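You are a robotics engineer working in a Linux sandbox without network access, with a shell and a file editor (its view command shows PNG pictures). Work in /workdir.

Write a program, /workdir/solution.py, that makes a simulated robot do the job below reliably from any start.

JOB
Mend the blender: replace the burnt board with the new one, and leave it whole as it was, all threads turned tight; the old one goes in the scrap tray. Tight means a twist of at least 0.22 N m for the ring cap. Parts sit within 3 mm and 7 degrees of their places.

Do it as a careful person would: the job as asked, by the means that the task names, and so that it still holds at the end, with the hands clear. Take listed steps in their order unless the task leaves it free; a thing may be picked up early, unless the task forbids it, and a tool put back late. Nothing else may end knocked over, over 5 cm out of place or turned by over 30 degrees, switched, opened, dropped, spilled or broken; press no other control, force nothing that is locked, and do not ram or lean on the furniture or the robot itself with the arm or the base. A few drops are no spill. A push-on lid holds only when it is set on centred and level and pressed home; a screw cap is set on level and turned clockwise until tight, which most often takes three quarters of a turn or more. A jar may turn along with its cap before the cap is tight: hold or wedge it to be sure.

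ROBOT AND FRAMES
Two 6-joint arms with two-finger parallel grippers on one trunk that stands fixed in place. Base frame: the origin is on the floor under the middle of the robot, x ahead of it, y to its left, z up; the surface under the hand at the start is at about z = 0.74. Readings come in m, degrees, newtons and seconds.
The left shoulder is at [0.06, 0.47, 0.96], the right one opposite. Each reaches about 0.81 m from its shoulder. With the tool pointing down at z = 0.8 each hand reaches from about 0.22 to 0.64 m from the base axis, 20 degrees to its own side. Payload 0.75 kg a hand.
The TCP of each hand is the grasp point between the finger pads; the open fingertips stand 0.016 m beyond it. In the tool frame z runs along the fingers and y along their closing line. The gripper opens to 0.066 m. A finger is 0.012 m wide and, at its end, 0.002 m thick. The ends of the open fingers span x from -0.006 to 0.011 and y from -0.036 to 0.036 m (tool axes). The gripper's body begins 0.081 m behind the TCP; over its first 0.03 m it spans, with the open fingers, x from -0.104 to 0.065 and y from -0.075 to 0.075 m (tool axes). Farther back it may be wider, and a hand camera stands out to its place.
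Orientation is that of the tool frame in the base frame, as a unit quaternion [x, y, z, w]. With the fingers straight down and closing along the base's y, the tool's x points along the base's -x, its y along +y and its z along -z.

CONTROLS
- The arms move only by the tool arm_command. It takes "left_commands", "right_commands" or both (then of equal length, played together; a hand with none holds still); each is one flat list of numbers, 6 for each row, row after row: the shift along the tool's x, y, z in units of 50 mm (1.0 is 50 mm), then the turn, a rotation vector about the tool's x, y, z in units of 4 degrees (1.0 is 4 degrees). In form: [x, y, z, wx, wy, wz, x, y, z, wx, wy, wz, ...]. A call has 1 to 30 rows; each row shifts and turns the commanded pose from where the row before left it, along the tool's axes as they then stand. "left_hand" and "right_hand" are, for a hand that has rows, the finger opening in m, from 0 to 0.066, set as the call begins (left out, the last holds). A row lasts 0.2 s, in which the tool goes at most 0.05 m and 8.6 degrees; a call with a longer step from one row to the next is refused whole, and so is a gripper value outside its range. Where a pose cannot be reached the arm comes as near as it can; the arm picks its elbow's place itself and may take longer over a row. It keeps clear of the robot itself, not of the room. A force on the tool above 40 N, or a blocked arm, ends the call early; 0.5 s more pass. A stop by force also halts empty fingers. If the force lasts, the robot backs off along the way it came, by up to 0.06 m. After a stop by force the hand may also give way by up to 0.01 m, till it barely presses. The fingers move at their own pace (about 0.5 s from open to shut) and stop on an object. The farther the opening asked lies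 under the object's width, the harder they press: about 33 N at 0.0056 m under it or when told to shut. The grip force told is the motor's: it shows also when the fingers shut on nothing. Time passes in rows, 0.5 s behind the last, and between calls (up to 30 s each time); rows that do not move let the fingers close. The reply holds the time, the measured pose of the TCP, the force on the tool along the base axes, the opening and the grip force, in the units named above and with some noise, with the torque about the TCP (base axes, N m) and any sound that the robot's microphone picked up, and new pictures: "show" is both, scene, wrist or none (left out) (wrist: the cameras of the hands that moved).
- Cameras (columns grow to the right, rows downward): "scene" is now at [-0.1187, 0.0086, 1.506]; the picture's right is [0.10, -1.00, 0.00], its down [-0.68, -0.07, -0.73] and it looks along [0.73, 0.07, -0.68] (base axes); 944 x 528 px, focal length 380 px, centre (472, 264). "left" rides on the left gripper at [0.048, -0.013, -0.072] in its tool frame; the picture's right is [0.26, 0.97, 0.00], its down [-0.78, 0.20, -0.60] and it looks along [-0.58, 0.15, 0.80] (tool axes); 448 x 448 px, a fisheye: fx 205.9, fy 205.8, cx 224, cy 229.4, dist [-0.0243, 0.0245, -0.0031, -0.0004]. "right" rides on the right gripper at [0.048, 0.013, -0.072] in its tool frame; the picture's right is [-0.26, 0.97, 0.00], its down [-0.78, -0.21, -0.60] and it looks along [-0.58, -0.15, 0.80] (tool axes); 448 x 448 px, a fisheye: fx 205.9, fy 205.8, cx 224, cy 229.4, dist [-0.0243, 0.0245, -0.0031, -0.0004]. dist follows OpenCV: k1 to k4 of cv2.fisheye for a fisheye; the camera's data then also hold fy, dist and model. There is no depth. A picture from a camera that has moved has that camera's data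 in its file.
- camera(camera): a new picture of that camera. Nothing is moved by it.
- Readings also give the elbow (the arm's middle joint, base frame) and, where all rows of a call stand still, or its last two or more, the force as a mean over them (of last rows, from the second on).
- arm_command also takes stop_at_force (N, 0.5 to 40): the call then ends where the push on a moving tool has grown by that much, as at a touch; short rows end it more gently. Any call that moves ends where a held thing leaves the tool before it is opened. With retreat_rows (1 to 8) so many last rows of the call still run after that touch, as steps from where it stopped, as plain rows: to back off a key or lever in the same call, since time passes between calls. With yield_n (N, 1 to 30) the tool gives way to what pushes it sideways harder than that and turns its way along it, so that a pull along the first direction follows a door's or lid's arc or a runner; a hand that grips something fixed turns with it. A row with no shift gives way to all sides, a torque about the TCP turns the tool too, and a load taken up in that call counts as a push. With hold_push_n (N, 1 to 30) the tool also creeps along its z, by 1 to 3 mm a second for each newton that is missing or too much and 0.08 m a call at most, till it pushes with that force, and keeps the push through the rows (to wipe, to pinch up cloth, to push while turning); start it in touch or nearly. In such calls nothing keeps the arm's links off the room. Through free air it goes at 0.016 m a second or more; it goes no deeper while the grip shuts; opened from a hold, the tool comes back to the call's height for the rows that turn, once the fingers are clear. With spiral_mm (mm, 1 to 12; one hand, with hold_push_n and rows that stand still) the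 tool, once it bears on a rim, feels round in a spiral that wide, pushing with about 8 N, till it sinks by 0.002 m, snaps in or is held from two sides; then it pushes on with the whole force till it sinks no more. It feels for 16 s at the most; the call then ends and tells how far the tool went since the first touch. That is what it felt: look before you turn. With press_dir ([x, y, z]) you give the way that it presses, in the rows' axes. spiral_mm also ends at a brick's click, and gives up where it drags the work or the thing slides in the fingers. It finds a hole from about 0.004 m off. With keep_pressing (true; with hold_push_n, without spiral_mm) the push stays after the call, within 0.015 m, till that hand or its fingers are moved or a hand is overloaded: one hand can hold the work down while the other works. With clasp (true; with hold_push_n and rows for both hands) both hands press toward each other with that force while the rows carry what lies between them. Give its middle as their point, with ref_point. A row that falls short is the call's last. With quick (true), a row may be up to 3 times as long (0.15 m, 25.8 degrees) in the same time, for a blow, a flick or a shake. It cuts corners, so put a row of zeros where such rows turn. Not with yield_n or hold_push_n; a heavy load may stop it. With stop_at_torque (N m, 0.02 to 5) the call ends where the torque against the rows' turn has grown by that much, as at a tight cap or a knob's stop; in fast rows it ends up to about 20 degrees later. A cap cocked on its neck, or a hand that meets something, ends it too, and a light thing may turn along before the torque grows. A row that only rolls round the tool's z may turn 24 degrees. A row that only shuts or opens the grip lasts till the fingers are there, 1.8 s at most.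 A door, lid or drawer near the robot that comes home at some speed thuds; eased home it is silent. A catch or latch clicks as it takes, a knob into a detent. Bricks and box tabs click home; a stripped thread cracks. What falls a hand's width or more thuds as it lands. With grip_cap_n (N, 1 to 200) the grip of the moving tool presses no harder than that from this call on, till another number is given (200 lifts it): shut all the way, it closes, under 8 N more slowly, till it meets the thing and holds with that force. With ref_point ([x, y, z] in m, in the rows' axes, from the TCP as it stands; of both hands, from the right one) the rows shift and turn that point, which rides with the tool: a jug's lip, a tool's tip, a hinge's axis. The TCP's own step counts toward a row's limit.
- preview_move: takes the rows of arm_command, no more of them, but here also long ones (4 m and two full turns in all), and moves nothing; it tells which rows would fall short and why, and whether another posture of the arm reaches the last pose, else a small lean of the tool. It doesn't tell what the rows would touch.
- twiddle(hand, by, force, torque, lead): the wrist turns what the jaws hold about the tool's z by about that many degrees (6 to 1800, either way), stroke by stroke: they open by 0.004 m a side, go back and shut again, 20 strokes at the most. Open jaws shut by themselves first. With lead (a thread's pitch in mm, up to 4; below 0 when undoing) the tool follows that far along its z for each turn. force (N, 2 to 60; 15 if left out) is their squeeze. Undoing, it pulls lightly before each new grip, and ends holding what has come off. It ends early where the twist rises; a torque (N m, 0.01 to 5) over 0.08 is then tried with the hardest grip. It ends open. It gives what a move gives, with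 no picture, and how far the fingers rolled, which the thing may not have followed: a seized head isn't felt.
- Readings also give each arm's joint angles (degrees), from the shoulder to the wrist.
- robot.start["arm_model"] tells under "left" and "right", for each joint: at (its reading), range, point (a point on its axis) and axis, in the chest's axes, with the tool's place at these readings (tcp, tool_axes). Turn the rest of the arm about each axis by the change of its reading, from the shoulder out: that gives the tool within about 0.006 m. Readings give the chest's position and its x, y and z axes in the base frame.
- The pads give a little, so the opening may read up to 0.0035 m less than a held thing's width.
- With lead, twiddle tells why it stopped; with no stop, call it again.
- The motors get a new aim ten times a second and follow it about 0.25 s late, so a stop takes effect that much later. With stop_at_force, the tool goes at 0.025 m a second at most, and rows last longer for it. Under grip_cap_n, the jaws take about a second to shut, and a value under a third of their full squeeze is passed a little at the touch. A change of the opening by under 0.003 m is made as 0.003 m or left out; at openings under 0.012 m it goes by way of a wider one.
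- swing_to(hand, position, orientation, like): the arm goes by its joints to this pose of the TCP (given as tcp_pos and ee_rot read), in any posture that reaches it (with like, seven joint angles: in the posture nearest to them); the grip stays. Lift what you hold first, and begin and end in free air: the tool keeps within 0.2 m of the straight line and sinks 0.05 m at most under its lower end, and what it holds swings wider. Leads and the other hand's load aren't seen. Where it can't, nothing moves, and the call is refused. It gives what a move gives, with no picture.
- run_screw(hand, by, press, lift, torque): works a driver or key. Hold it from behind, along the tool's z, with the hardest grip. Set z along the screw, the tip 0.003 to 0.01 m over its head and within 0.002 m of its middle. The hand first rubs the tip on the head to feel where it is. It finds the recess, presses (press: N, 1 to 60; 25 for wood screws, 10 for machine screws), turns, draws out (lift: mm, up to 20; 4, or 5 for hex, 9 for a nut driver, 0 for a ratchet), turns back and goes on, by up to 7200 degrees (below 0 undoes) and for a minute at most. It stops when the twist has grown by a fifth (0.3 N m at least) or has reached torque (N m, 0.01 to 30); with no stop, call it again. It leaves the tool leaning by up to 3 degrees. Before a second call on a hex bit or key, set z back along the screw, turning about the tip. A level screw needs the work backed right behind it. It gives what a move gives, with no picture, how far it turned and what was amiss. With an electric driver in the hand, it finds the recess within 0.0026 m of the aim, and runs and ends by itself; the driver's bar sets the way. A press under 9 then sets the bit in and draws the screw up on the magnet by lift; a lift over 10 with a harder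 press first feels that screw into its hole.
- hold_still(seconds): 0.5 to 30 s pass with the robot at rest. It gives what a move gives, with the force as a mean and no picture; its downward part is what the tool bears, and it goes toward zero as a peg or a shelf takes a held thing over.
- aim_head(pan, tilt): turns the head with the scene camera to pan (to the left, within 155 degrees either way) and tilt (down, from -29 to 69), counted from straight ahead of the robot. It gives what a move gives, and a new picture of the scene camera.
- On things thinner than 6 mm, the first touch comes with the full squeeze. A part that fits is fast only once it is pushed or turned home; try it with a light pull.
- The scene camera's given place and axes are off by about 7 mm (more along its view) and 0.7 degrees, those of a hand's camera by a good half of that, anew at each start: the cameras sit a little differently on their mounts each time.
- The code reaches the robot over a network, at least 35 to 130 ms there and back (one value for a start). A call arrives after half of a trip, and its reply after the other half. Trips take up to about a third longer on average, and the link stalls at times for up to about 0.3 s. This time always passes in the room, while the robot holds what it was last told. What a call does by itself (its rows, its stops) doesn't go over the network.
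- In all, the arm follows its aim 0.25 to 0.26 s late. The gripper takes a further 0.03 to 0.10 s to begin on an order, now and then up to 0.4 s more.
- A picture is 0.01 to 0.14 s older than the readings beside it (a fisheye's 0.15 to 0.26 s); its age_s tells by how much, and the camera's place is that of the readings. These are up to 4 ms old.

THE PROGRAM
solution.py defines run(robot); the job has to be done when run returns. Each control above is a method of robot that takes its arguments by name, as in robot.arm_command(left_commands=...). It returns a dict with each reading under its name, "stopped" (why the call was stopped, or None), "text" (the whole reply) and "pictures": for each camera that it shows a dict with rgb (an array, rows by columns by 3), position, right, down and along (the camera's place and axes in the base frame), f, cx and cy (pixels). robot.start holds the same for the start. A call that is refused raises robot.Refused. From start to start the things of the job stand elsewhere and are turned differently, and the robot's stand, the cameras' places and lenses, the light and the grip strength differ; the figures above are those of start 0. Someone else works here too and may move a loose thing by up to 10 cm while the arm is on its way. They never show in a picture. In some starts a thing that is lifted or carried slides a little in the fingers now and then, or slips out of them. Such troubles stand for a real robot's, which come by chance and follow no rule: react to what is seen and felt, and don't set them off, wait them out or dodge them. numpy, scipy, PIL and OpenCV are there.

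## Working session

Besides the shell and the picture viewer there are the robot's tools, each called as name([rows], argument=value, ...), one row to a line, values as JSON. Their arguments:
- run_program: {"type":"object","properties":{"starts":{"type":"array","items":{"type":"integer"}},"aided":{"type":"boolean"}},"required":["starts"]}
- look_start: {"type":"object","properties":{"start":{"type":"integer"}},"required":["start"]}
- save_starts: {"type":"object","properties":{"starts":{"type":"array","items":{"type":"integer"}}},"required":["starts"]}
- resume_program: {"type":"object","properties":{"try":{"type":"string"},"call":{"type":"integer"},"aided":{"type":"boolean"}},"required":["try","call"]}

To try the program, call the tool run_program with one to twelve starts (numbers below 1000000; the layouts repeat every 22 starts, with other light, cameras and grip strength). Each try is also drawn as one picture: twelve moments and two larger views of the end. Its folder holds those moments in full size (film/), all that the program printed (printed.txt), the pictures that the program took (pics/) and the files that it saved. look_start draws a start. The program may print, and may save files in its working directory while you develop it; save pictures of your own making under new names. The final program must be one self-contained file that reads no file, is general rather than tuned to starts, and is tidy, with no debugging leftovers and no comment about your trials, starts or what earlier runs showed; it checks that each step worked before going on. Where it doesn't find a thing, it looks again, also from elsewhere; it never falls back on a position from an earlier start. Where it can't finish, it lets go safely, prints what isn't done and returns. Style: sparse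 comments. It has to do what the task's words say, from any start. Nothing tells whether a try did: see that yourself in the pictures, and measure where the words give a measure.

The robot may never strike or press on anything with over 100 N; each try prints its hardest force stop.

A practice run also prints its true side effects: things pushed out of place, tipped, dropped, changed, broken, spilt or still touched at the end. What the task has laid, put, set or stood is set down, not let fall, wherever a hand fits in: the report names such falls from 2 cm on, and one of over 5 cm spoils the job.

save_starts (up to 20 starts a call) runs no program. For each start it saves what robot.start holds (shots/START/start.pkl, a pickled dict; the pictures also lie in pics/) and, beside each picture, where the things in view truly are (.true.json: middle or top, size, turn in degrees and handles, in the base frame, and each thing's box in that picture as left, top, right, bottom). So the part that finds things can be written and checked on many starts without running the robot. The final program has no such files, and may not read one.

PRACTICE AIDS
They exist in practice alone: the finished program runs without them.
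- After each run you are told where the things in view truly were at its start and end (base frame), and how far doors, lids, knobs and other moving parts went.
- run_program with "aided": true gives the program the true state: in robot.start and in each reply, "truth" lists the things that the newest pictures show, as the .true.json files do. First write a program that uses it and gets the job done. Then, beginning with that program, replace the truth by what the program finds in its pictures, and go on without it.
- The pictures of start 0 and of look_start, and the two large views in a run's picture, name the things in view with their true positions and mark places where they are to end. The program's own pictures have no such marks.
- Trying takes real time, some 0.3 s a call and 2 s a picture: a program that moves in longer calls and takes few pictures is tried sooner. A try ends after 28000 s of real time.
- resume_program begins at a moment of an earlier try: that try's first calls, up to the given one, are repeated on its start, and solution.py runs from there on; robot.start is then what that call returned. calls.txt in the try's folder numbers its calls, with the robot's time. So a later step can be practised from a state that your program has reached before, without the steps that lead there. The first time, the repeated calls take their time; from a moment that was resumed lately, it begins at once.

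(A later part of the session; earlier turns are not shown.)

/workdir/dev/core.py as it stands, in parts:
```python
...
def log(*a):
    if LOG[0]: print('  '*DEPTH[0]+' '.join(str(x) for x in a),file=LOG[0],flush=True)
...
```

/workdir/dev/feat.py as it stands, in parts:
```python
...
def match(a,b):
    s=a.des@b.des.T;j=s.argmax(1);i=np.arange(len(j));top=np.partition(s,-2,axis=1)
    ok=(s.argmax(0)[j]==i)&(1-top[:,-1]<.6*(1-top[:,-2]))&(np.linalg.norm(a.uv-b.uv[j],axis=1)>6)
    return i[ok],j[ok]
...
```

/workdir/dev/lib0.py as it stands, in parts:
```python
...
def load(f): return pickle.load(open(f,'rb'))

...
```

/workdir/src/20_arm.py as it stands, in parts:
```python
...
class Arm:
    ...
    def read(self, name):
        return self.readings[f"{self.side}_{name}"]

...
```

```bash
cd /workdir && ls runs/067_start6 | head -80; grep -v "line ->" runs/067_start6/log.txt | cut -c1-200 | head -120
```

```text
calls.txt
ck_fit_shell.pkl
ck_flipped.pkl
film
film.png
log.txt
p000_left_inspect-knob.pkl
p001_left_inspect-knob.pkl
p002_left_take-knob.pkl
p003_left_checkhold-knob.pkl
p004_left_views-knob.pkl
p005_left_views-knob.pkl
p006_left_inspect-ring.pkl
p007_left_inspect-ring.pkl
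p008_left_take-ring.pkl
p009_left_checkhold-ring.pkl
p010_left_views-ring.pkl
p011_left_views-ring.pkl
p012_left_take-ring.pkl
p013_left_checkhold-ring.pkl
p014_left_views-ring.pkl
p015_left_views-ring.pkl
p016_left_inspect-shell.pkl
p017_left_inspect-shell.pkl
p018_left_take-shell.pkl
p019_left_checkhold-shell.pkl
p020_left_views-shell.pkl
p021_left_views-shell.pkl
p022_left_lookaround.pkl
p023_left_lookaround.pkl
p024_left_lookaround.pkl
p025_left_lookaround.pkl
p026_left_lookaround.pkl
p027_left_lookaround.pkl
p028_left_lookaround.pkl
p029_left_lookaround.pkl
p030_left_lookaround.pkl
p031_left_lookaround.pkl
p032_left_lookaround.pkl
p033_left_lookaround.pkl
pics
printed.txt
solution.py
== CHECKPOINT fit_shell call 591 t 1225.3 real 0 cpu 1
find knob
  inspect knob (430.0 520.0 753.0)[yaw 7.7 z [ 0.  0. 90.]] TRUE [0.431, 0.522, 0.746] yaw -37.0 tilt 0 z [0.74, 0.753]
    travel -> l (408.5 521.0 819.8) err (1.2 0.4 -2.8) q [ -8.  11. 130.  -0.  25. 130.]
    grip -> l (0.066,) 0.0660 0.1N
    pic 0
    travel -> l (434.0 517.0 823.0) err (6.1 1.6 8.7) q [ -7.  19. 112.  -1.  48. -43.]
    pic 1
    search [('0.71', '(432.0 520.0 753.0)', 0)]
    refine 0.98 moved (-0.4 0.1 -0.1) [ 0.  0. -0.]
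  inspect -> True knob (431.6 520.1 752.9)[yaw 7.7 z [-0.  0. 90.]] TRUE [0.431, 0.522, 0.746] yaw -37.0 tilt 0 z [0.74, 0.753]
find -> <core.Arm object at 0x7fec9a176190> knob (431.6 520.1 752.9)[yaw 7.7 z [-0.  0. 90.]] TRUE [0.431, 0.522, 0.746] yaw -37.0 tilt 0 z [0.74, 0.753]
tip 38 0 180 90
take knob (431.6 520.1 752.9)[yaw 7.7 z [-0.  0. 90.]] TRUE [0.431, 0.522, 0.746] yaw -37.0 tilt 0 z [0.74, 0.753]
  travel -> l (441.5 520.1 795.7) err (2.1 0.7 6.2) q [-6. 46. 78. -4. 93. -4.]
  grip -> l (0.055999999999999994,) 0.0558 0.0N
  pic 2
  lower (441.5 520.1 755.7)
  lower -> (0.3)
  grip -> l (0,) 0.0366 28.7N
take -> None knob (431.6 520.1 752.9)[yaw 7.7 z [-0.  0. 90.]] TRUE [0.432, 0.522, 0.747] yaw -37.0 tilt 0 z [0.74, 0.754]
put knob grasp (2.0 0.4 -3.5)
  travel -> l (459.3 516.5 815.5) err (-0.0 1.1 -5.5) q [ 16.  37. 104. -55.  71. 140.]
  check_hold knob grasp (2.0 0.4 -3.5)
    pic 3
  check_hold ->  knob (459.3 521.0 798.4)[yaw -89.7 z [82.8 -7.2  0.3]] TRUE [0.459, 0.527, 0.798] yaw 1.0 tilt 90 z [0.771, 0.824] grasp (1.9 -0.3 -3.5)
  lower (460.0 516.5 770.5)
  lower -> (0.4)
  let_go knob grasp (1.9 -0.3 -3.5)
    grip -> l (0.0526,) 0.0528 0.0N
  let_go -> None knob (460.0 520.0 758.8)[yaw -90.0 z [82.3 -7.7  0. ]] TRUE [0.46, 0.526, 0.759] yaw 0.0 tilt 90 z [0.732, 0.785]
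put -> None knob (460.0 520.0 758.8)[yaw -90.0 z [82.3 -7.7  0. ]] TRUE [0.46, 0.526, 0.759] yaw 0.0 tilt 90 z [0.732, 0.785]
travel -> l (445.3 542.3 835.6) err (3.4 0.5 7.9) q [-16.  15. 116.  17.  40.  64.]
grip -> l (0.066,) 0.0657 0.0N
pic 4
knob (460.0 526.5 768.8)[yaw -90.0 z [82.3 -7.7  0. ]] TRUE [0.46, 0.526, 0.759] yaw 0.0 tilt 90 z [0.732, 0.785]
travel -> l (461.1 521.6 838.8) err (0.4 1.3 5.7) q [ -7.  21. 106.  -1.  53. -83.]
grip -> l (0.066,) 0.0657 0.0N
pic 5
knob (460.0 526.5 768.8)[yaw -90.0 z [82.3 -7.7  0. ]] TRUE [0.46, 0.526, 0.759] yaw 0.0 tilt 90 z [0.732, 0.785]
Traceback (most recent call last):
  File "solution.py", line 25, in extra
    tip(job,part,[bearing(-part.R[:,2])],-EZ*(h-d),w+.002*(h>.05));views(job,part)
    ~~~^^^^^^^^^^^^^^^^^^^^^^^^^^^^^^^^^^^^^^^^^^^^^^^^^^^^^^^^^^^
  File "solution.py", line 14, in tip
    raise Trouble('no plan')
core.Trouble: no plan

grip -> l (0.066,) 0.0657 0.0N
grip -> r (0.066,) 0.0660 0.0N
find ring cap
  inspect ring cap (400.0 430.0 752.0)[yaw -6.7 z [ 0.  0. 90.]] TRUE [0.4, 0.43, 0.746] yaw 121.0 tilt 0 z [0.74, 0.752]
    travel -> l (389.9 449.0 818.8) err (4.7 1.3 7.5) q [ -4.   9. 131.  23.  33.  56.]
    grip -> l (0.066,) 0.0657 0.1N
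    pic 6
    travel -> l (399.9 425.0 822.0) err (1.1 1.3 4.6) q [  7.  14. 121.  -0.  45. -83.]
    pic 7
    search [('0.66', '(400.0 429.0 752.0)', 0)]
    refine 0.99 moved (0.4 -0.2 -1.1) [-0.1  0.   0. ]
  inspect -> True ring cap (400.4 428.8 750.9)[yaw -6.7 z [-0.  -0.1 89.9]] TRUE [0.4, 0.43, 0.746] yaw 121.0 tilt 0 z [0.74, 0.752]
find -> <core.Arm object at 0x7fec9a176190> ring cap (400.4 428.8 750.9)[yaw -6.7 z [-0.  -0.1 89.9]] TRUE [0.4, 0.43, 0.746] yaw 121.0 tilt 0 z [0.74, 0.752]
tip 38 0 180 0
take ring cap (400.4 428.8 750.9)[yaw -6.7 z [-0.  -0.1 89.9]] TRUE [0.4, 0.43, 0.746] yaw 121.0 tilt 0 z [0.74, 0.752]
  travel -> l (410.4 428.8 793.8) err (2.8 -0.8 6.3) q [ 5. 41. 88.  2. 88.  5.]
  grip -> l (0.066,) 0.0657 0.0N
  pic 8
  lower (410.4 428.8 753.8)
  lower -> (1.7)
  grip -> l (0,) 0.0492 29.0N
take -> None ring cap (400.4 428.8 750.9)[yaw -6.7 z [-0.  -0.1 89.9]] TRUE [0.4, 0.43, 0.746] yaw 121.0 tilt 0 z [0.74, 0.752]
put ring cap grasp (-0.3 0.2 -1.9)
  travel -> l (425.0 430.2 819.9) err (4.3 -1.1 4.7) q [ 11.  15. 150.  13. -37.  -4.]
  check_hold ring cap grasp (-0.3 0.2 -1.9)
    pic 9
  check_hold ->  ring cap (434.3 429.1 815.1)[yaw 180.0 z [83.4  6.6 -0.3]] TRUE [0.438, 0.43, 0.814] yaw 90.0 tilt 90 z [0.78, 0.849] grasp (-0.3 -0.0 -1.9)
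  lower (425.0 430.0 774.9)
  lower -> (0.9)
  let_go ring cap grasp (-0.3 -0.0 -1.9)
    grip -> l (0.06520000000000001,) 0.0654 0.0N
  let_go -> None ring cap (430.0 430.0 765.3)[yaw 179.9 z [83.3  6.7  0. ]] TRUE [0.437, 0.431, 0.766] yaw 90.0 tilt 90 z [0.732, 0.8]
put -> None ring cap (430.0 430.0 765.3)[yaw 179.9 z [83.3  6.7  0. ]] TRUE [0.437, 0.431, 0.766] yaw 90.0 tilt 90 z [0.732, 0.8]
travel -> l (425.6 448.9 842.1) err (-4.2 1.5 -5.9) q [ -4.  12. 122.  19.  40.  62.]
grip -> l (0.066,) 0.0654 0.1N
pic 10
ring cap (436.0 430.0 775.3)[yaw 179.9 z [83.3  6.7  0. ]] TRUE [0.437, 0.431, 0.766] yaw 90.0 tilt 90 z [0.732, 0.8]
travel -> l (435.9 425.0 845.3) err (0.5 1.0 5.8) q [  7.  16. 112.  -0.  52. -84.]
grip -> l (0.066,) 0.0654 0.0N
pic 11
ring cap (436.0 430.0 775.3)[yaw 179.9 z [83.3  6.7  0. ]] TRUE [0.437, 0.431, 0.766] yaw 90.0 tilt 90 z [0.732, 0.8]
tip 46 -0.06278276258655027 180 0
take ring cap (430.0 430.0 765.3)[yaw 179.9 z [83.3  6.7  0. ]] TRUE [0.437, 0.431, 0.766] yaw 90.0 tilt 90 z [0.732, 0.8]
  travel -> l (448.8 430.0 810.7) err (1.8 -0.4 9.2) q [  4.  51.  68.   3. 107.   4.]
  grip -> l (0.066,) 0.0654 0.1N
  pic 12
  lower (448.8 430.0 770.7)
  lower -> (0.6)
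  grip -> l (0,) 0.0492 28.6N
take -> None ring cap (430.0 430.0 765.3)[yaw 179.9 z [83.3  6.7  0. ]] TRUE [0.437, 0.431, 0.766] yaw 90.0 tilt 90 z [0.732, 0.8]
put ring cap grasp (0.8 -0.1 -8.0)
  travel -> l (423.7 429.8 803.8) err (4.4 -0.9 8.2) q [ 10.  15. 147.  15. -27.  -6.]
  check_hold ring cap grasp (0.8 -0.1 -8.0)
    pic 13
  check_hold ->  ring cap (435.5 429.0 794.0)[yaw -173.3 z [ -1.3  -0.1 -88.7]] TRUE [0.434, 0.43, 0.8] yaw 59.0 tilt 179 z [0.793, 0.807] grasp (0.7 0.1 -8.0)
  lower (423.7 430.0 758.8)
  lower -> (0.1)
  let_go ring cap grasp (0.7 0.1 -8.0)
    grip -> l (0.06520000000000001,) 0.0654 0.0N
  let_go -> None ring cap (430.0 430.0 740.0)[yaw -173.4 z [  0.   0. -90.]] 
put -> None ring cap (430.0 430.0 740.0)[yaw -173.4 z [  0.   0. -90.]] 
travel -> l (419.7 448.9 822.8) err (-0.3 -1.4 3.3) q [ -3.  13. 125.  21.  36.  59.]
grip -> l (0.066,) 0.0654 0.0N
pic 14
ring cap (430.0 430.0 756.0)[yaw -173.4 z [  0.   0. -90.]] 
travel -> l (429.9 425.0 826.0) err (1.3 0.9 5.6) q [  7.  17. 114.  -1.  48. -83.]
grip -> l (0.066,) 0.0654 0.0N
pic 15
ring cap (430.0 430.0 756.0)[yaw -173.4 z [  0.   0. -90.]] 
find shell
  inspect shell (340.0 550.0 815.0)[yaw 15.9 z [ 0.  0. 90.]] 
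    travel -> l (323.3 563.7 881.8) err (1.1 1.8 5.6) q [-29.  -9. 137.  18.  45.  60.]
```

```bash
cd /workdir && cat dev/mont.py | head -30; cat > /tmp/m.py <<'E'
import sys,pickle,glob,cv2,numpy as np
fs=[f for p in sys.argv[2:] for f in sorted(glob.glob(p))]
ims=[]
for f in fs:
    d=pickle.load(open(f,'rb'));im=d['pic']['rgb'][...,::-1].copy()
    im=cv2.resize(im,(448,448));cv2.putText(im,f.split('/')[-1][:26],(3,14),0,.45,(0,255,255));ims.append(im)
n=int(sys.argv[1])
while len(ims)%n: ims.append(ims[0]*0)
cv2.imwrite('/tmp/a.png',np.vstack([np.hstack(ims[i:i+n]) for i in range(0,len(ims),n)]))
E
cp /tmp/m.py dev/m.py; python dev/m.py 4 'runs/067_start6/p*views*.pkl'
```

```text
import sys,glob,pickle,cv2,numpy as np
# usage: mont.py out cols scale files...
out,cols,sc=sys.argv[1],int(sys.argv[2]),float(sys.argv[3]); ims=[]
for f in sys.argv[4:]:
    im=pickle.load(open(f,'rb'))['pic']['rgb'][...,::-1].copy() if f.endswith('pkl') else cv2.imread(f)
    if im.shape[1]!=448: im=cv2.resize(im,(448,int(448*im.shape[0]/im.shape[1])),interpolation=cv2.INTER_AREA); im=np.pad(im,((0,448-im.shape[0]),(0,0),(0,0)))
    im=cv2.resize(im,None,fx=sc,fy=sc,interpolation=cv2.INTER_CUBIC)
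    cv2.putText(im,f.split('/')[-1][:-4],(2,14),0,0.5,(0,255,255),1); ims.append(im)
while len(ims)%cols: ims.append(ims[0]*0)
cv2.imwrite(out,np.vstack([np.hstack(ims[i:i+cols]) for i in range(0,len(ims),cols)]))
```

View /tmp/a.png

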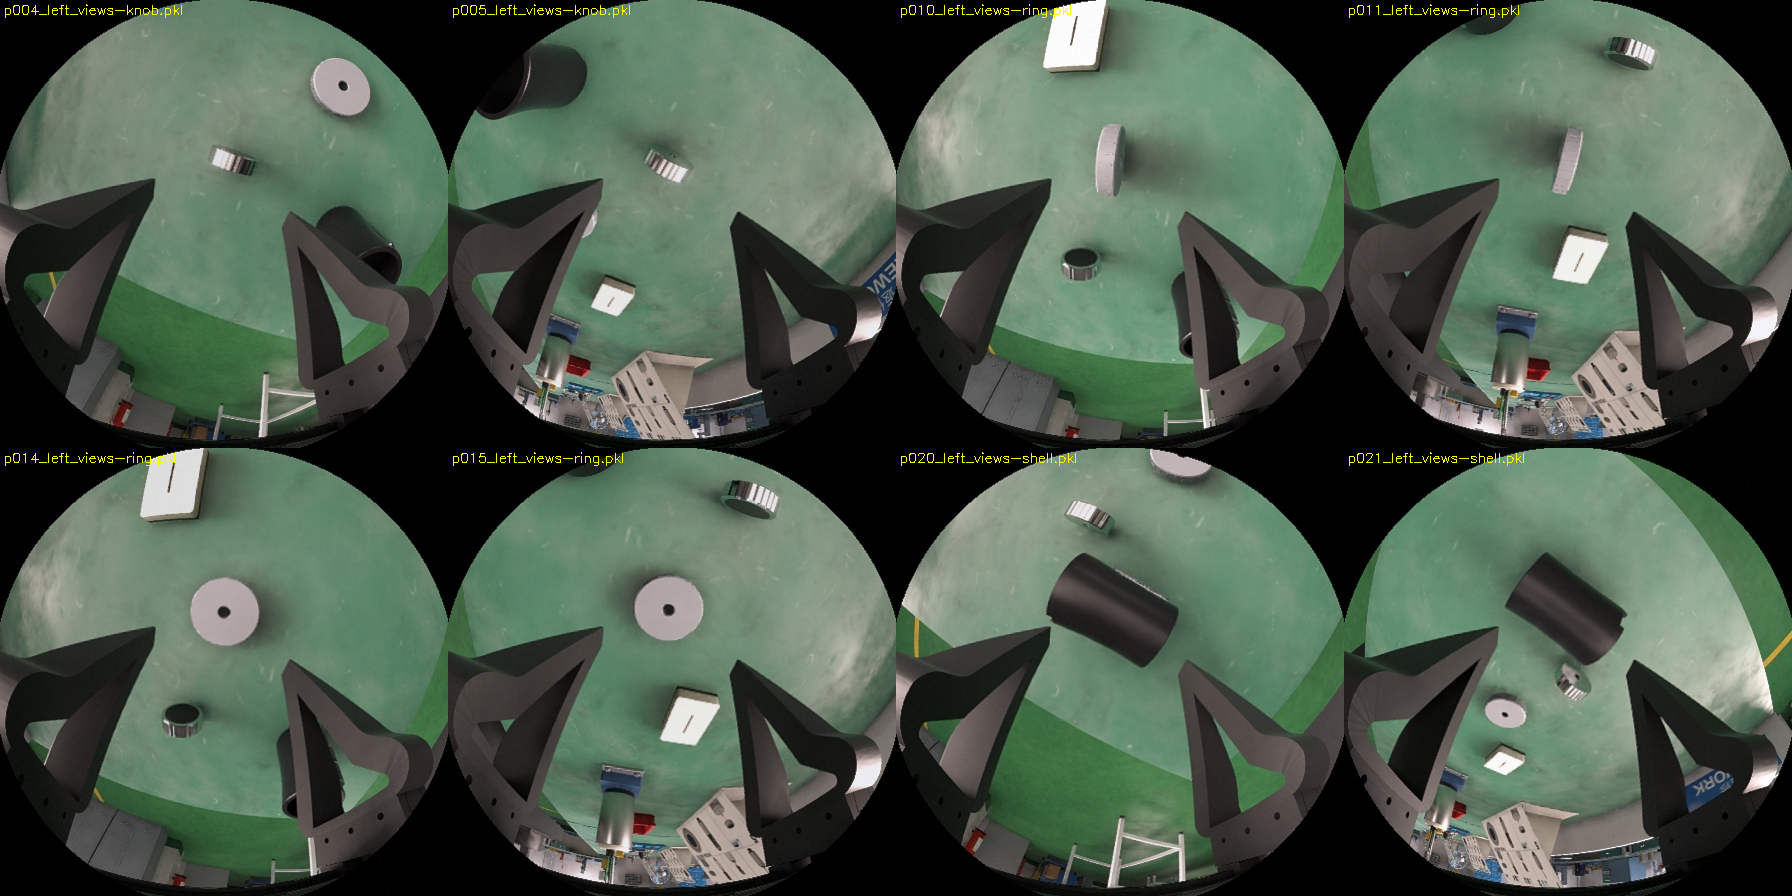

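```bash
cd /workdir && cp -r src dev/src_old10 && cat dev/ed.py dev/build.py dev/sm.py dev/dry.py | head -150; python - <<'E'
import glob,re,collections
S=collections.defaultdict(list)
for f in glob.glob('/workdir/runs/06[46]_*/log.txt'):
    L=open(f).read().splitlines()
    for i,l in enumerate(L):
        m=re.match(r'\s*inspect -> (\w+) (knob|ring cap|shell) \((\S+) (\S+) (\S+?)\)',l)
        if m and 'refine' in L[i-1]: S[m[2],float(m[5])>873,m[1]].append(float(L[i-1].split()[1]))
for k,v in sorted(S.items()): print(k,len(v),sorted(v)[:8])
E
```

```text
def sub(f,a,b,n=1):
    s=open(f).read(); assert s.count(a)>=1,(f,a); open(f,'w').write(s.replace(a,b) if n==0 else s.replace(a,b,n))
def swap(f,a,b,new):
    s=open(f).read();i=s.index(a);j=s.index(b,i+1) if b else len(s);open(f,'w').write(s[:i]+new+s[j:])
G='src/10_geom.py';A='src/20_arm.py';S='src/30_sight.py';T='src/35_things.py';C='src/40_calib.py';B='src/50_bench.py';J='src/60_job.py'
import glob,re
s='\n\n'.join(open(f).read().strip('\n')+'\n' for f in sorted(glob.glob('/workdir/src/*.py')))
s=re.sub(r'^ *log\(.*\n','',s,flags=re.M)
s=re.sub(r'\n{4,}','\n\n\n',s)
open('/workdir/solution.py','w').write(s);compile(s,'solution.py','exec');print(s.count('\n'),'lines; longest',max(map(len,s.splitlines())))
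"""summary of runs: python dev/sm.py 064"""
import sys,glob,re
for d in sorted(glob.glob('/workdir/runs/%s_*'%sys.argv[1]),key=lambda d:int(d.split('start')[1])):
    print('##',d.split('/')[-1],' | '.join(l.strip()[:110] for l in open(d+'/printed.txt'))[:900])
    try: L=open(d+'/log.txt').read().splitlines()
    except OSError: continue
    step=''
    for l in L:
        if 'CHECKPOINT' in l: step=l.split()[2]
        if '!!' in l and not re.search('heard: (pop|snap)$',l): print('   ',step,l.strip()[:170])
    print('   ',' '.join(l.strip() for l in L if l.strip().startswith(('sits','mounted','pull '))).replace('sits ','').replace('  ',' ')[:600])
"""kinematic dry run of the planning with perfect vision"""
import sys; sys.path.insert(0,'/workdir/dev')
import core,json
from core import *
class Fake:
    Refused=RuntimeError
    def __init__(s,start):
        s.start=start;s.r=dict(start);s.q={h:np.radians(np.delete(start[h+'_joint angles'],2)) for h in('left','right')};s.t=0;s.n=0;s.cmd=dict(s.q)
    def out(s):
        for h,q in s.q.items(): s.r[h+'_joint angles']=np.insert(np.degrees(q),2,0);s.r[h+'_tcp_pos']=chain(h,q)[0]
        s.n+=1;s.r.setdefault('left_wrist_torque',[0,0,0]);s.r.update(left_wrist_force=[0,0,0],stopped=None,text='heard: snap',t=s.t);return dict(s.r)
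def send(self,commands,still=2,**o):
    stops=[self.command,*commands];rows=[r for a,b in zip(stops,stops[1:]) for r in self.rows(a,b)]
    self.command=stops[-1];f=self.robot;f.q[self.side]=stops[-1];f.t+=.2*(len(rows)+still)+.6;self.readings.update(f.out());self.heard+='snap'
def swing(self,q): send(self,[q])
core.lag=lambda s,q:np.zeros((2,6));Arm.send=send;Arm.swing=swing
def grip(self,w,force=200):
    if w==0:
        j=JOB[0];pad=self.pose()[0]+self.pose()[1]@PAD
        f=sys._getframe(1)
        while f.f_code.co_name=='wrapper': f=f.f_back
        w=f.f_locals.get('width',.056 if self.side=='right' else .052)-.001
    self.robot.r[self.side+'_grip_width']=self.readings[self.side+'_grip_width']=w;return w
Arm.grip=grip
class FS:
    def __init__(s,a): s.c=a.pose()[0]+a.pose()[1]@a.eye[0]
    def camera(s): return s.c,0
    def project(s,p): return p
    def sample(s,p): return p*0+[0,1,0]
def look(self): COUNT[0]+=1;return FS(self)
Arm.look=look
def survey(self):
    for arm in self.arms: arm.swing(arm.solve(*self.home(arm)))
    for arm in self.arms: self.look_around(arm)
    B,K,N,ky,ny=self.case;self.nest.p=at_height(B,NEST_TOP)
    for part, top in ((self.body, BODY_TOP), (self.shell, SHELL_TOP), (self.ring, RING_TOP), (self.knob, KNOB_TOP)): part.p,part.R=at_height(B,top),np.eye(3)
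    self.block.p,self.block.R=at_height(K,BLOCK_TOP),about(EZ,ky);self.tray.p=at_height(B+[.04,-.3,0],TRAY_TOP);self.board.p,self.board.R=lying(N,ny,True)
    if N[2]>.748: self.board.p,self.board.R=at_height(N,.754),about(EZ,ny)@about(EY,-11)
    self.cloud=np.array([[self.foot+.5*(z-.74),B[1]+y,z,.015] for y in np.arange(-.4,.03,.03) for z in np.arange(.77,1,.03)])
    bare=(CELLS[...,0]>B[0]-.22)&(CELLS[...,1]<B[1]+.58)&~((CELLS[...,0]>self.foot)&(CELLS[...,1]<B[1]+.03))
    self.room = cv2.distanceTransform(np.pad(np.uint8(bare), 1), cv2.DIST_L2, 5)[1:-1, 1:-1] * CELL
Job.survey=survey;core.refine=lambda o,s,p,R,*a,**k:(1,p,R)
def inspect(self,arm,thing,*a,**k):
    self.retire(*[o for o in self.arms if o is not arm]);v=self.vantages(arm,thing)
    for pose in v: self.travel(arm,pose);arm.grip(OPEN);arm.look()
    if not v: raise RuntimeError('no vantage '+thing.name+arm.side)
    if thing in self.seats and thing.p[2]>.9 and self.left.robot.turned>0: thing.p=self.seats[thing][0]
    return True
Job.inspect=inspect;Job.glance=lambda *a,**k:None
def check(self,thing,shot=None): thing.arm.look();thing.follow()
Job.check_hold=check
def lower(self,p,R,to=0,*a,**k):
    self.line(p+EZ*to,R);self.line(p+EZ*max(to,0),R);return max(to,0)
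Arm.lower=lower
_wind=Job.wind
def wind(self,grasp,a,b,*x,**k):
    _wind(self,grasp,a,b,*x,**k);self.left.robot.turned+=(a-b)*(self.left.read('grip_width')<.06)
    self.left.robot.r['left_wrist_torque']=self.left.readings['left_wrist_torque']=np.array([0,0,.5*(self.left.robot.turned>0)]);
Job.wind=wind;core.shell_stayed=core.spindle_stayed=lambda *a:True
def case(n):
    T={t['name']:t for t in json.load(open(f'/workdir/shots/{n}/pics/000_scene.true.json'))['things'] if 'centre' in t}
    for c in('left','right'): T.update({t['name']:t for t in json.load(open(f'/workdir/shots/{n}/pics/000_{c}.true.json'))['things'] if 'centre' in t})
    B=np.array(T['top knob']['centre']);b=T.get('new board') or dict(centre={7:[.534,.157,.744]}[n],yaw=0)
    return B,(np.array([.681,.345,0]) if n==4 else B+[.06,.2,0]),np.array(b['centre']),-12.5*(n==4),(b['yaw']+90)
def dry(c,foot,verbose=False):
    robot=Fake(pickle.load(open('/workdir/shots/0/start.pkl','rb')));robot.turned=0;job=JOB[0]=Job(robot);job.case=c;job.foot=foot;t=time.time();msg='ok'
    for step in job.steps():
        log('==',step.__name__)
        try: step()
        except Exception as e: msg=step.__name__+' '+repr(e);log(traceback.format_exc());break
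    return '%s calls %d t %.0f pics %d cpu %.0f'%(msg,robot.n,robot.t,COUNT[0],time.time()-t)
if __name__=='__main__':
    LOG[0]=open('/tmp/dry.txt','w');instrument()
    for n in map(int,sys.argv[1:]):
        c=case(n);COUNT[0]=0;log('######',n);print(n,c[0][:2],c[2][:2],c[4],dry(c,max(c[0][0]+.13,c[2][0]+.06 if c[2][1]<c[0][1]+.06 else 0)),flush=True)
('knob', False, 'True') 17 [0.92, 0.94, 0.94, 0.95, 0.95, 0.95, 0.96, 0.96]
('knob', True, 'True') 55 [0.57, 0.58, 0.82, 0.84, 0.87, 0.88, 0.88, 0.88]
('ring cap', False, 'False') 3 [0.0, 0.02, 0.14]
('ring cap', False, 'True') 20 [0.5, 0.91, 0.93, 0.94, 0.95, 0.95, 0.95, 0.96]
('ring cap', True, 'True') 52 [0.77, 0.82, 0.82, 0.82, 0.83, 0.84, 0.84, 0.85]
('shell', False, 'False') 29 [0.01, 0.06, 0.06, 0.06, 0.07, 0.08, 0.08, 0.08]
('shell', False, 'True') 19 [0.77, 0.8, 0.85, 0.87, 0.9, 0.91, 0.92, 0.92]
('shell', True, 'True') 36 [0.6, 0.64, 0.69, 0.69, 0.7, 0.72, 0.72, 0.72]
```

```bash
cd /workdir && grep -n -B8 -A6 "inspect -> False ring\|refine 0.50 moved" runs/06[46]_*/log.txt | grep -v "line ->" | cut -c1-230 | grep -B10 -A6 "ring cap" | head -90
```

```text
runs/066_start14/log.txt-194-    refine 0.99 moved (0.7 -1.0 -5.4) [ 0.5 13.1 -1.1]
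runs/066_start14/log.txt:195:    refine 0.50 moved (0.7 -1.2 -5.4) [ 1.2 -2.1 -1.2]
runs/066_start14/log.txt:196:    refine 0.50 moved (0.7 -1.2 -5.4) [  1.2 -12.8  -1.2]
runs/066_start14/log.txt:197:    refine 0.50 moved (0.8 -1.2 -5.4) [ 1.3  8.5 -1.4]
runs/066_start14/log.txt-198-  inspect -> True new board (369.7 428.9 748.4)[yaw -79.1 z [-2.3  0.5 87.6]] TRUE [0.379, 0.428, 0.744] yaw -169.0 tilt 86 z [0.737, 0.751]
runs/066_start14/log.txt-199-find -> <core.Arm object at 0x7f22eb9d5160> new board (369.7 428.9 748.4)[yaw -79.1 z [-2.3  0.5 87.6]] TRUE [0.379, 0.428, 0.744] yaw -169.0 tilt 86 z [0.737, 0.751]
runs/066_start14/log.txt-200-take new board (369.7 428.9 748.4)[yaw -79.1 z [-2.3  0.5 87.6]] TRUE [0.379, 0.428, 0.744] yaw -169.0 tilt 86 z [0.737, 0.751]
runs/066_start14/log.txt-201-  travel -> l (365.7 449.2 797.8) err (4.2 3.3 5.6) q [-19.  19. 132.  53.  45.  42.]
runs/066_start14/log.txt-202-  grip -> l (0.048,) 0.0479 0.0N
--
runs/066_start14/log.txt-469-  inspect ring cap (581.9 439.1 752.0)[yaw -3.2 z [ 0.  -0.2 89.8]] TRUE [0.597, 0.389, 0.746] yaw 113.0 tilt 0 z [0.74, 0.752]
runs/066_start14/log.txt-470-    travel -> l (570.7 457.5 818.8) err (3.5 -0.9 3.9) q [-3. 35. 86. 16. 47. 73.]
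runs/066_start14/log.txt-471-    grip -> l (0.066,) 0.0656 0.1N
runs/066_start14/log.txt-472-    pic 46
runs/066_start14/log.txt-473-    travel -> l (582.1 434.1 822.0) err (3.0 1.1 9.7) q [  4.  42.  70.   0.  64. -80.]
runs/066_start14/log.txt-474-    pic 47
runs/066_start14/log.txt-475-    search [('0.10', '(585.9 421.1 752.0)', 0)]
runs/066_start14/log.txt-476-    refine 0.14 moved (1.7 -0.3 -1.5) [-0. -0.  0.]
runs/066_start14/log.txt:477:  inspect -> False ring cap (581.9 439.1 752.0)[yaw -3.2 z [ 0.  -0.2 89.8]] TRUE [0.597, 0.389, 0.746] yaw 113.0 tilt 0 z [0.74, 0.752]
runs/066_start14/log.txt-478-  search [('0.70', '(588.0 392.0 752.0)', 0), ('0.30', '(520.0 332.0 752.0)', 0), ('0.22', '(728.0 216.0 752.0)', 0), ('0.19', '(522.0 360.0 752.0)', 0)]
runs/066_start14/log.txt-479-  inspect ring cap (588.0 392.0 752.0)[yaw -3.2 z [ 0.  -0.2 89.8]] TRUE [0.597, 0.389, 0.746] yaw 113.0 tilt 0 z [0.74, 0.752]
runs/066_start14/log.txt-480-    travel -> l (578.4 411.3 818.8) err (-1.3 -0.5 -9.3) q [ 2. 39. 82. 16. 49. 74.]
runs/066_start14/log.txt-481-    grip -> l (0.066,) 0.0656 0.0N
runs/066_start14/log.txt-482-    pic 48
runs/066_start14/log.txt-483-    travel -> l (587.7 387.0 822.0) err (2.3 1.8 9.9) q [  9.  44.  66.   1.  67. -80.]
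--
runs/066_start14/log.txt-647-    pic 63
--
runs/066_start15/log.txt-795-check_hold shell grasp (0.7 -0.0 -12.8)
runs/066_start15/log.txt-796-  pic 75
runs/066_start15/log.txt:797:  refine 0.50 moved (-0.0 0.1 0.1) [-0.  -0.1  0. ]
runs/066_start15/log.txt-798-  refine 0.30 moved (-1.1 1.2 1.2) [0. 0. 0.]
runs/066_start15/log.txt-799-  refine 0.35 moved (-1.2 1.0 4.5) [-0.  -0.4 -0. ]
runs/066_start15/log.txt:800:  refine 0.50 moved (0.1 0.0 3.7) [-0.  -0.2  0. ]
runs/066_start15/log.txt-801-check_hold ->  shell (420.5 119.3 960.4)[yaw -44.0 z [ 1.1 -0.3 88.8]] TRUE [0.419, 0.12, 0.922] yaw -88.0 tilt 1 z [0.884, 0.96] grasp (0.8 -0.0 -12.9)
runs/066_start15/log.txt-802-seat shell grasp (0.8 -0.0 -12.9)
runs/066_start15/log.txt-805-  lower (424.1 116.0 939.0)
--
runs/066_start15/log.txt-877-  inspect ring cap (519.6 489.6 751.8)[yaw 2.4 z [ 0.  0. 90.]] TRUE [0.59, 0.543, 0.746] yaw 120.0 tilt 0 z [0.74, 0.752]
runs/066_start15/log.txt-878-    travel -> l (506.5 506.8 818.6) err (-0.6 -0.6 -7.0) q [-10.  27. 104.  17.  43.  62.]
runs/066_start15/log.txt-879-    grip -> l (0.066,) 0.0660 0.0N
runs/066_start15/log.txt-880-    pic 81
runs/066_start15/log.txt-881-    travel -> l (520.2 484.7 821.8) err (1.8 1.2 7.7) q [ -2.  31.  91.  -1.  58. -86.]
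runs/066_start15/log.txt-882-    pic 82
runs/066_start15/log.txt-883-    search [('0.02', '(539.6 483.6 751.8)', 0)]
runs/066_start15/log.txt-884-    refine 0.00 moved (0.0 0.0 0.0) [0. 0. 0.]
runs/066_start15/log.txt:885:  inspect -> False ring cap (519.6 489.6 751.8)[yaw 2.4 z [ 0.  0. 90.]] TRUE [0.59, 0.543, 0.746] yaw 120.0 tilt 0 z [0.74, 0.752]
runs/066_start15/log.txt-886-  search [('0.56', '(594.0 540.0 752.0)', 0), ('0.23', '(482.0 294.0 752.0)', 0), ('0.22', '(430.0 526.0 752.0)', 0), ('0.20', '(704.0 70.0 752.0)', 0)]
runs/066_start15/log.txt-887-  inspect ring cap (594.0 540.0 752.0)[yaw 2.4 z [ 0.  0. 90.]] TRUE [0.59, 0.543, 0.746] yaw 120.0 tilt 0 z [0.74, 0.752]
runs/066_start15/log.txt-888-    travel -> l (579.5 556.0 818.8) err (0.8 0.5 9.0) q [-14.  37.  82.  14.  52.  68.]
runs/066_start15/log.txt-889-    grip -> l (0.066,) 0.0660 0.0N
runs/066_start15/log.txt-890-    pic 83
runs/066_start15/log.txt-891-    travel -> l (595.1 535.1 822.0) err (1.2 2.2 10.6) q [ -7.  45.  65.  -1.  70. -87.]
--
runs/066_start16/log.txt-200-    refine 0.84 moved (-0.2 -0.1 -1.3) [0. 0. 0.]
--
runs/066_start23/log.txt-700-    refine 0.88 moved (1.2 0.4 1.1) [  1.1 -12.5   3. ]
runs/066_start23/log.txt-701-    refine 0.88 moved (1.2 0.4 0.9) [2.  8.1 2.5]
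runs/066_start23/log.txt:702:    refine 0.50 moved (1.7 0.6 0.8) [-0.1  3.   2.6]
runs/066_start23/log.txt-703-    refine 0.51 moved (1.6 0.6 0.8) [-0.4 -7.2  2.5]
runs/066_start23/log.txt-704-    refine 0.47 moved (0.8 0.3 -1.0) [-2.2  5.2  3.4]
runs/066_start23/log.txt-705-    refine 0.88 moved (2.2 1.4 -4.8) [ 1.4 -1.9  2.8]
runs/066_start23/log.txt-706-    refine 0.86 moved (2.2 1.4 -4.7) [  0.9 -12.2   3. ]
runs/066_start23/log.txt-707-    refine 0.88 moved (2.2 1.4 -5.0) [1.8 8.4 2.6]
runs/066_start23/log.txt-708-    refine 0.53 moved (2.6 1.6 -5.0) [-0.   3.1  2.6]
--
runs/066_start23/log.txt-888-find ring cap
runs/066_start23/log.txt-889-  inspect ring cap (400.0 490.0 752.0)[yaw 3.4 z [ 0.  0. 90.]] TRUE [0.403, 0.49, 0.746] yaw 122.0 tilt 0 z [0.74, 0.752]
runs/066_start23/log.txt-890-    travel -> l (386.7 507.0 818.8) err (2.6 -0.9 -3.4) q [-14.  11. 131.  23.  31.  55.]
runs/066_start23/log.txt-891-    grip -> l (0.066,) 0.0660 0.2N
runs/066_start23/log.txt-892-    pic 80
runs/066_start23/log.txt-893-    travel -> l (400.7 485.1 822.0) err (1.9 0.5 4.5) q [ -3.  14. 121.   0.  43. -85.]
runs/066_start23/log.txt-894-    pic 81
runs/066_start23/log.txt-895-    search [('0.32', '(399.0 490.0 752.0)', 0)]
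runs/066_start23/log.txt:896:    refine 0.50 moved (0.0 -0.5 0.7) [0. 0. 0.]
runs/066_start23/log.txt-897-  inspect -> True ring cap (399.0 489.5 752.7)[yaw 3.4 z [-0.  0. 90.]] TRUE [0.408, 0.553, 0.746] yaw 125.0 tilt 0 z [0.74, 0.752]
runs/066_start23/log.txt-898-find -> <core.Arm object at 0x7f7639eb5160> ring cap (399.0 489.5 752.7)[yaw 3.4 z [-0.  0. 90.]] TRUE [0.408, 0.553, 0.746] yaw 125.0 tilt 0 z [0.74, 0.752]
runs/066_start23/log.txt-899-take ring cap (399.0 489.5 752.7)[yaw 3.3 z [ 0.  0. 90.]] TRUE [0.408, 0.553, 0.746] yaw 125.0 tilt 0 z [0.74, 0.752]
runs/066_start23/log.txt-900-  travel -> l (401.8 489.6 801.0) err (6.2 -0.2 7.8) q [ -3.  15. 124.   0.  35.  -1.]
runs/066_start23/log.txt-901-  grip -> l (0.066,) 0.0660 0.0N
--
runs/066_start23/log.txt-937-  inspect ring cap (399.0 489.5 752.7)[yaw 3.3 z [ 0.  0. 90.]] TRUE [0.408, 0.553, 0.746] yaw 125.0 tilt 0 z [0.74, 0.752]
runs/066_start23/log.txt-938-    travel -> l (385.7 506.4 819.5) err (1.0 -0.3 -3.8) q [-14.  11. 131.  23.  32.  54.]
runs/066_start23/log.txt-939-    grip -> l (0.066,) 0.0660 0.0N
runs/066_start23/log.txt-940-    pic 83
runs/066_start23/log.txt-941-    travel -> l (399.8 484.5 822.7) err (1.3 1.0 5.1) q [ -3.  13. 121.   0.  43. -85.]
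runs/066_start23/log.txt-942-    pic 84
runs/066_start23/log.txt-943-    search [('0.06', '(415.0 469.5 752.7)', 0)]
runs/066_start23/log.txt-944-    refine 0.02 moved (-0.2 -1.9 1.1) [ 0. -0.  0.]
runs/066_start23/log.txt:945:  inspect -> False ring cap (399.0 489.5 752.7)[yaw 3.3 z [ 0.  0. 90.]] TRUE [0.408, 0.553, 0.746] yaw 125.0 tilt 0 z [0.74, 0.752]
```

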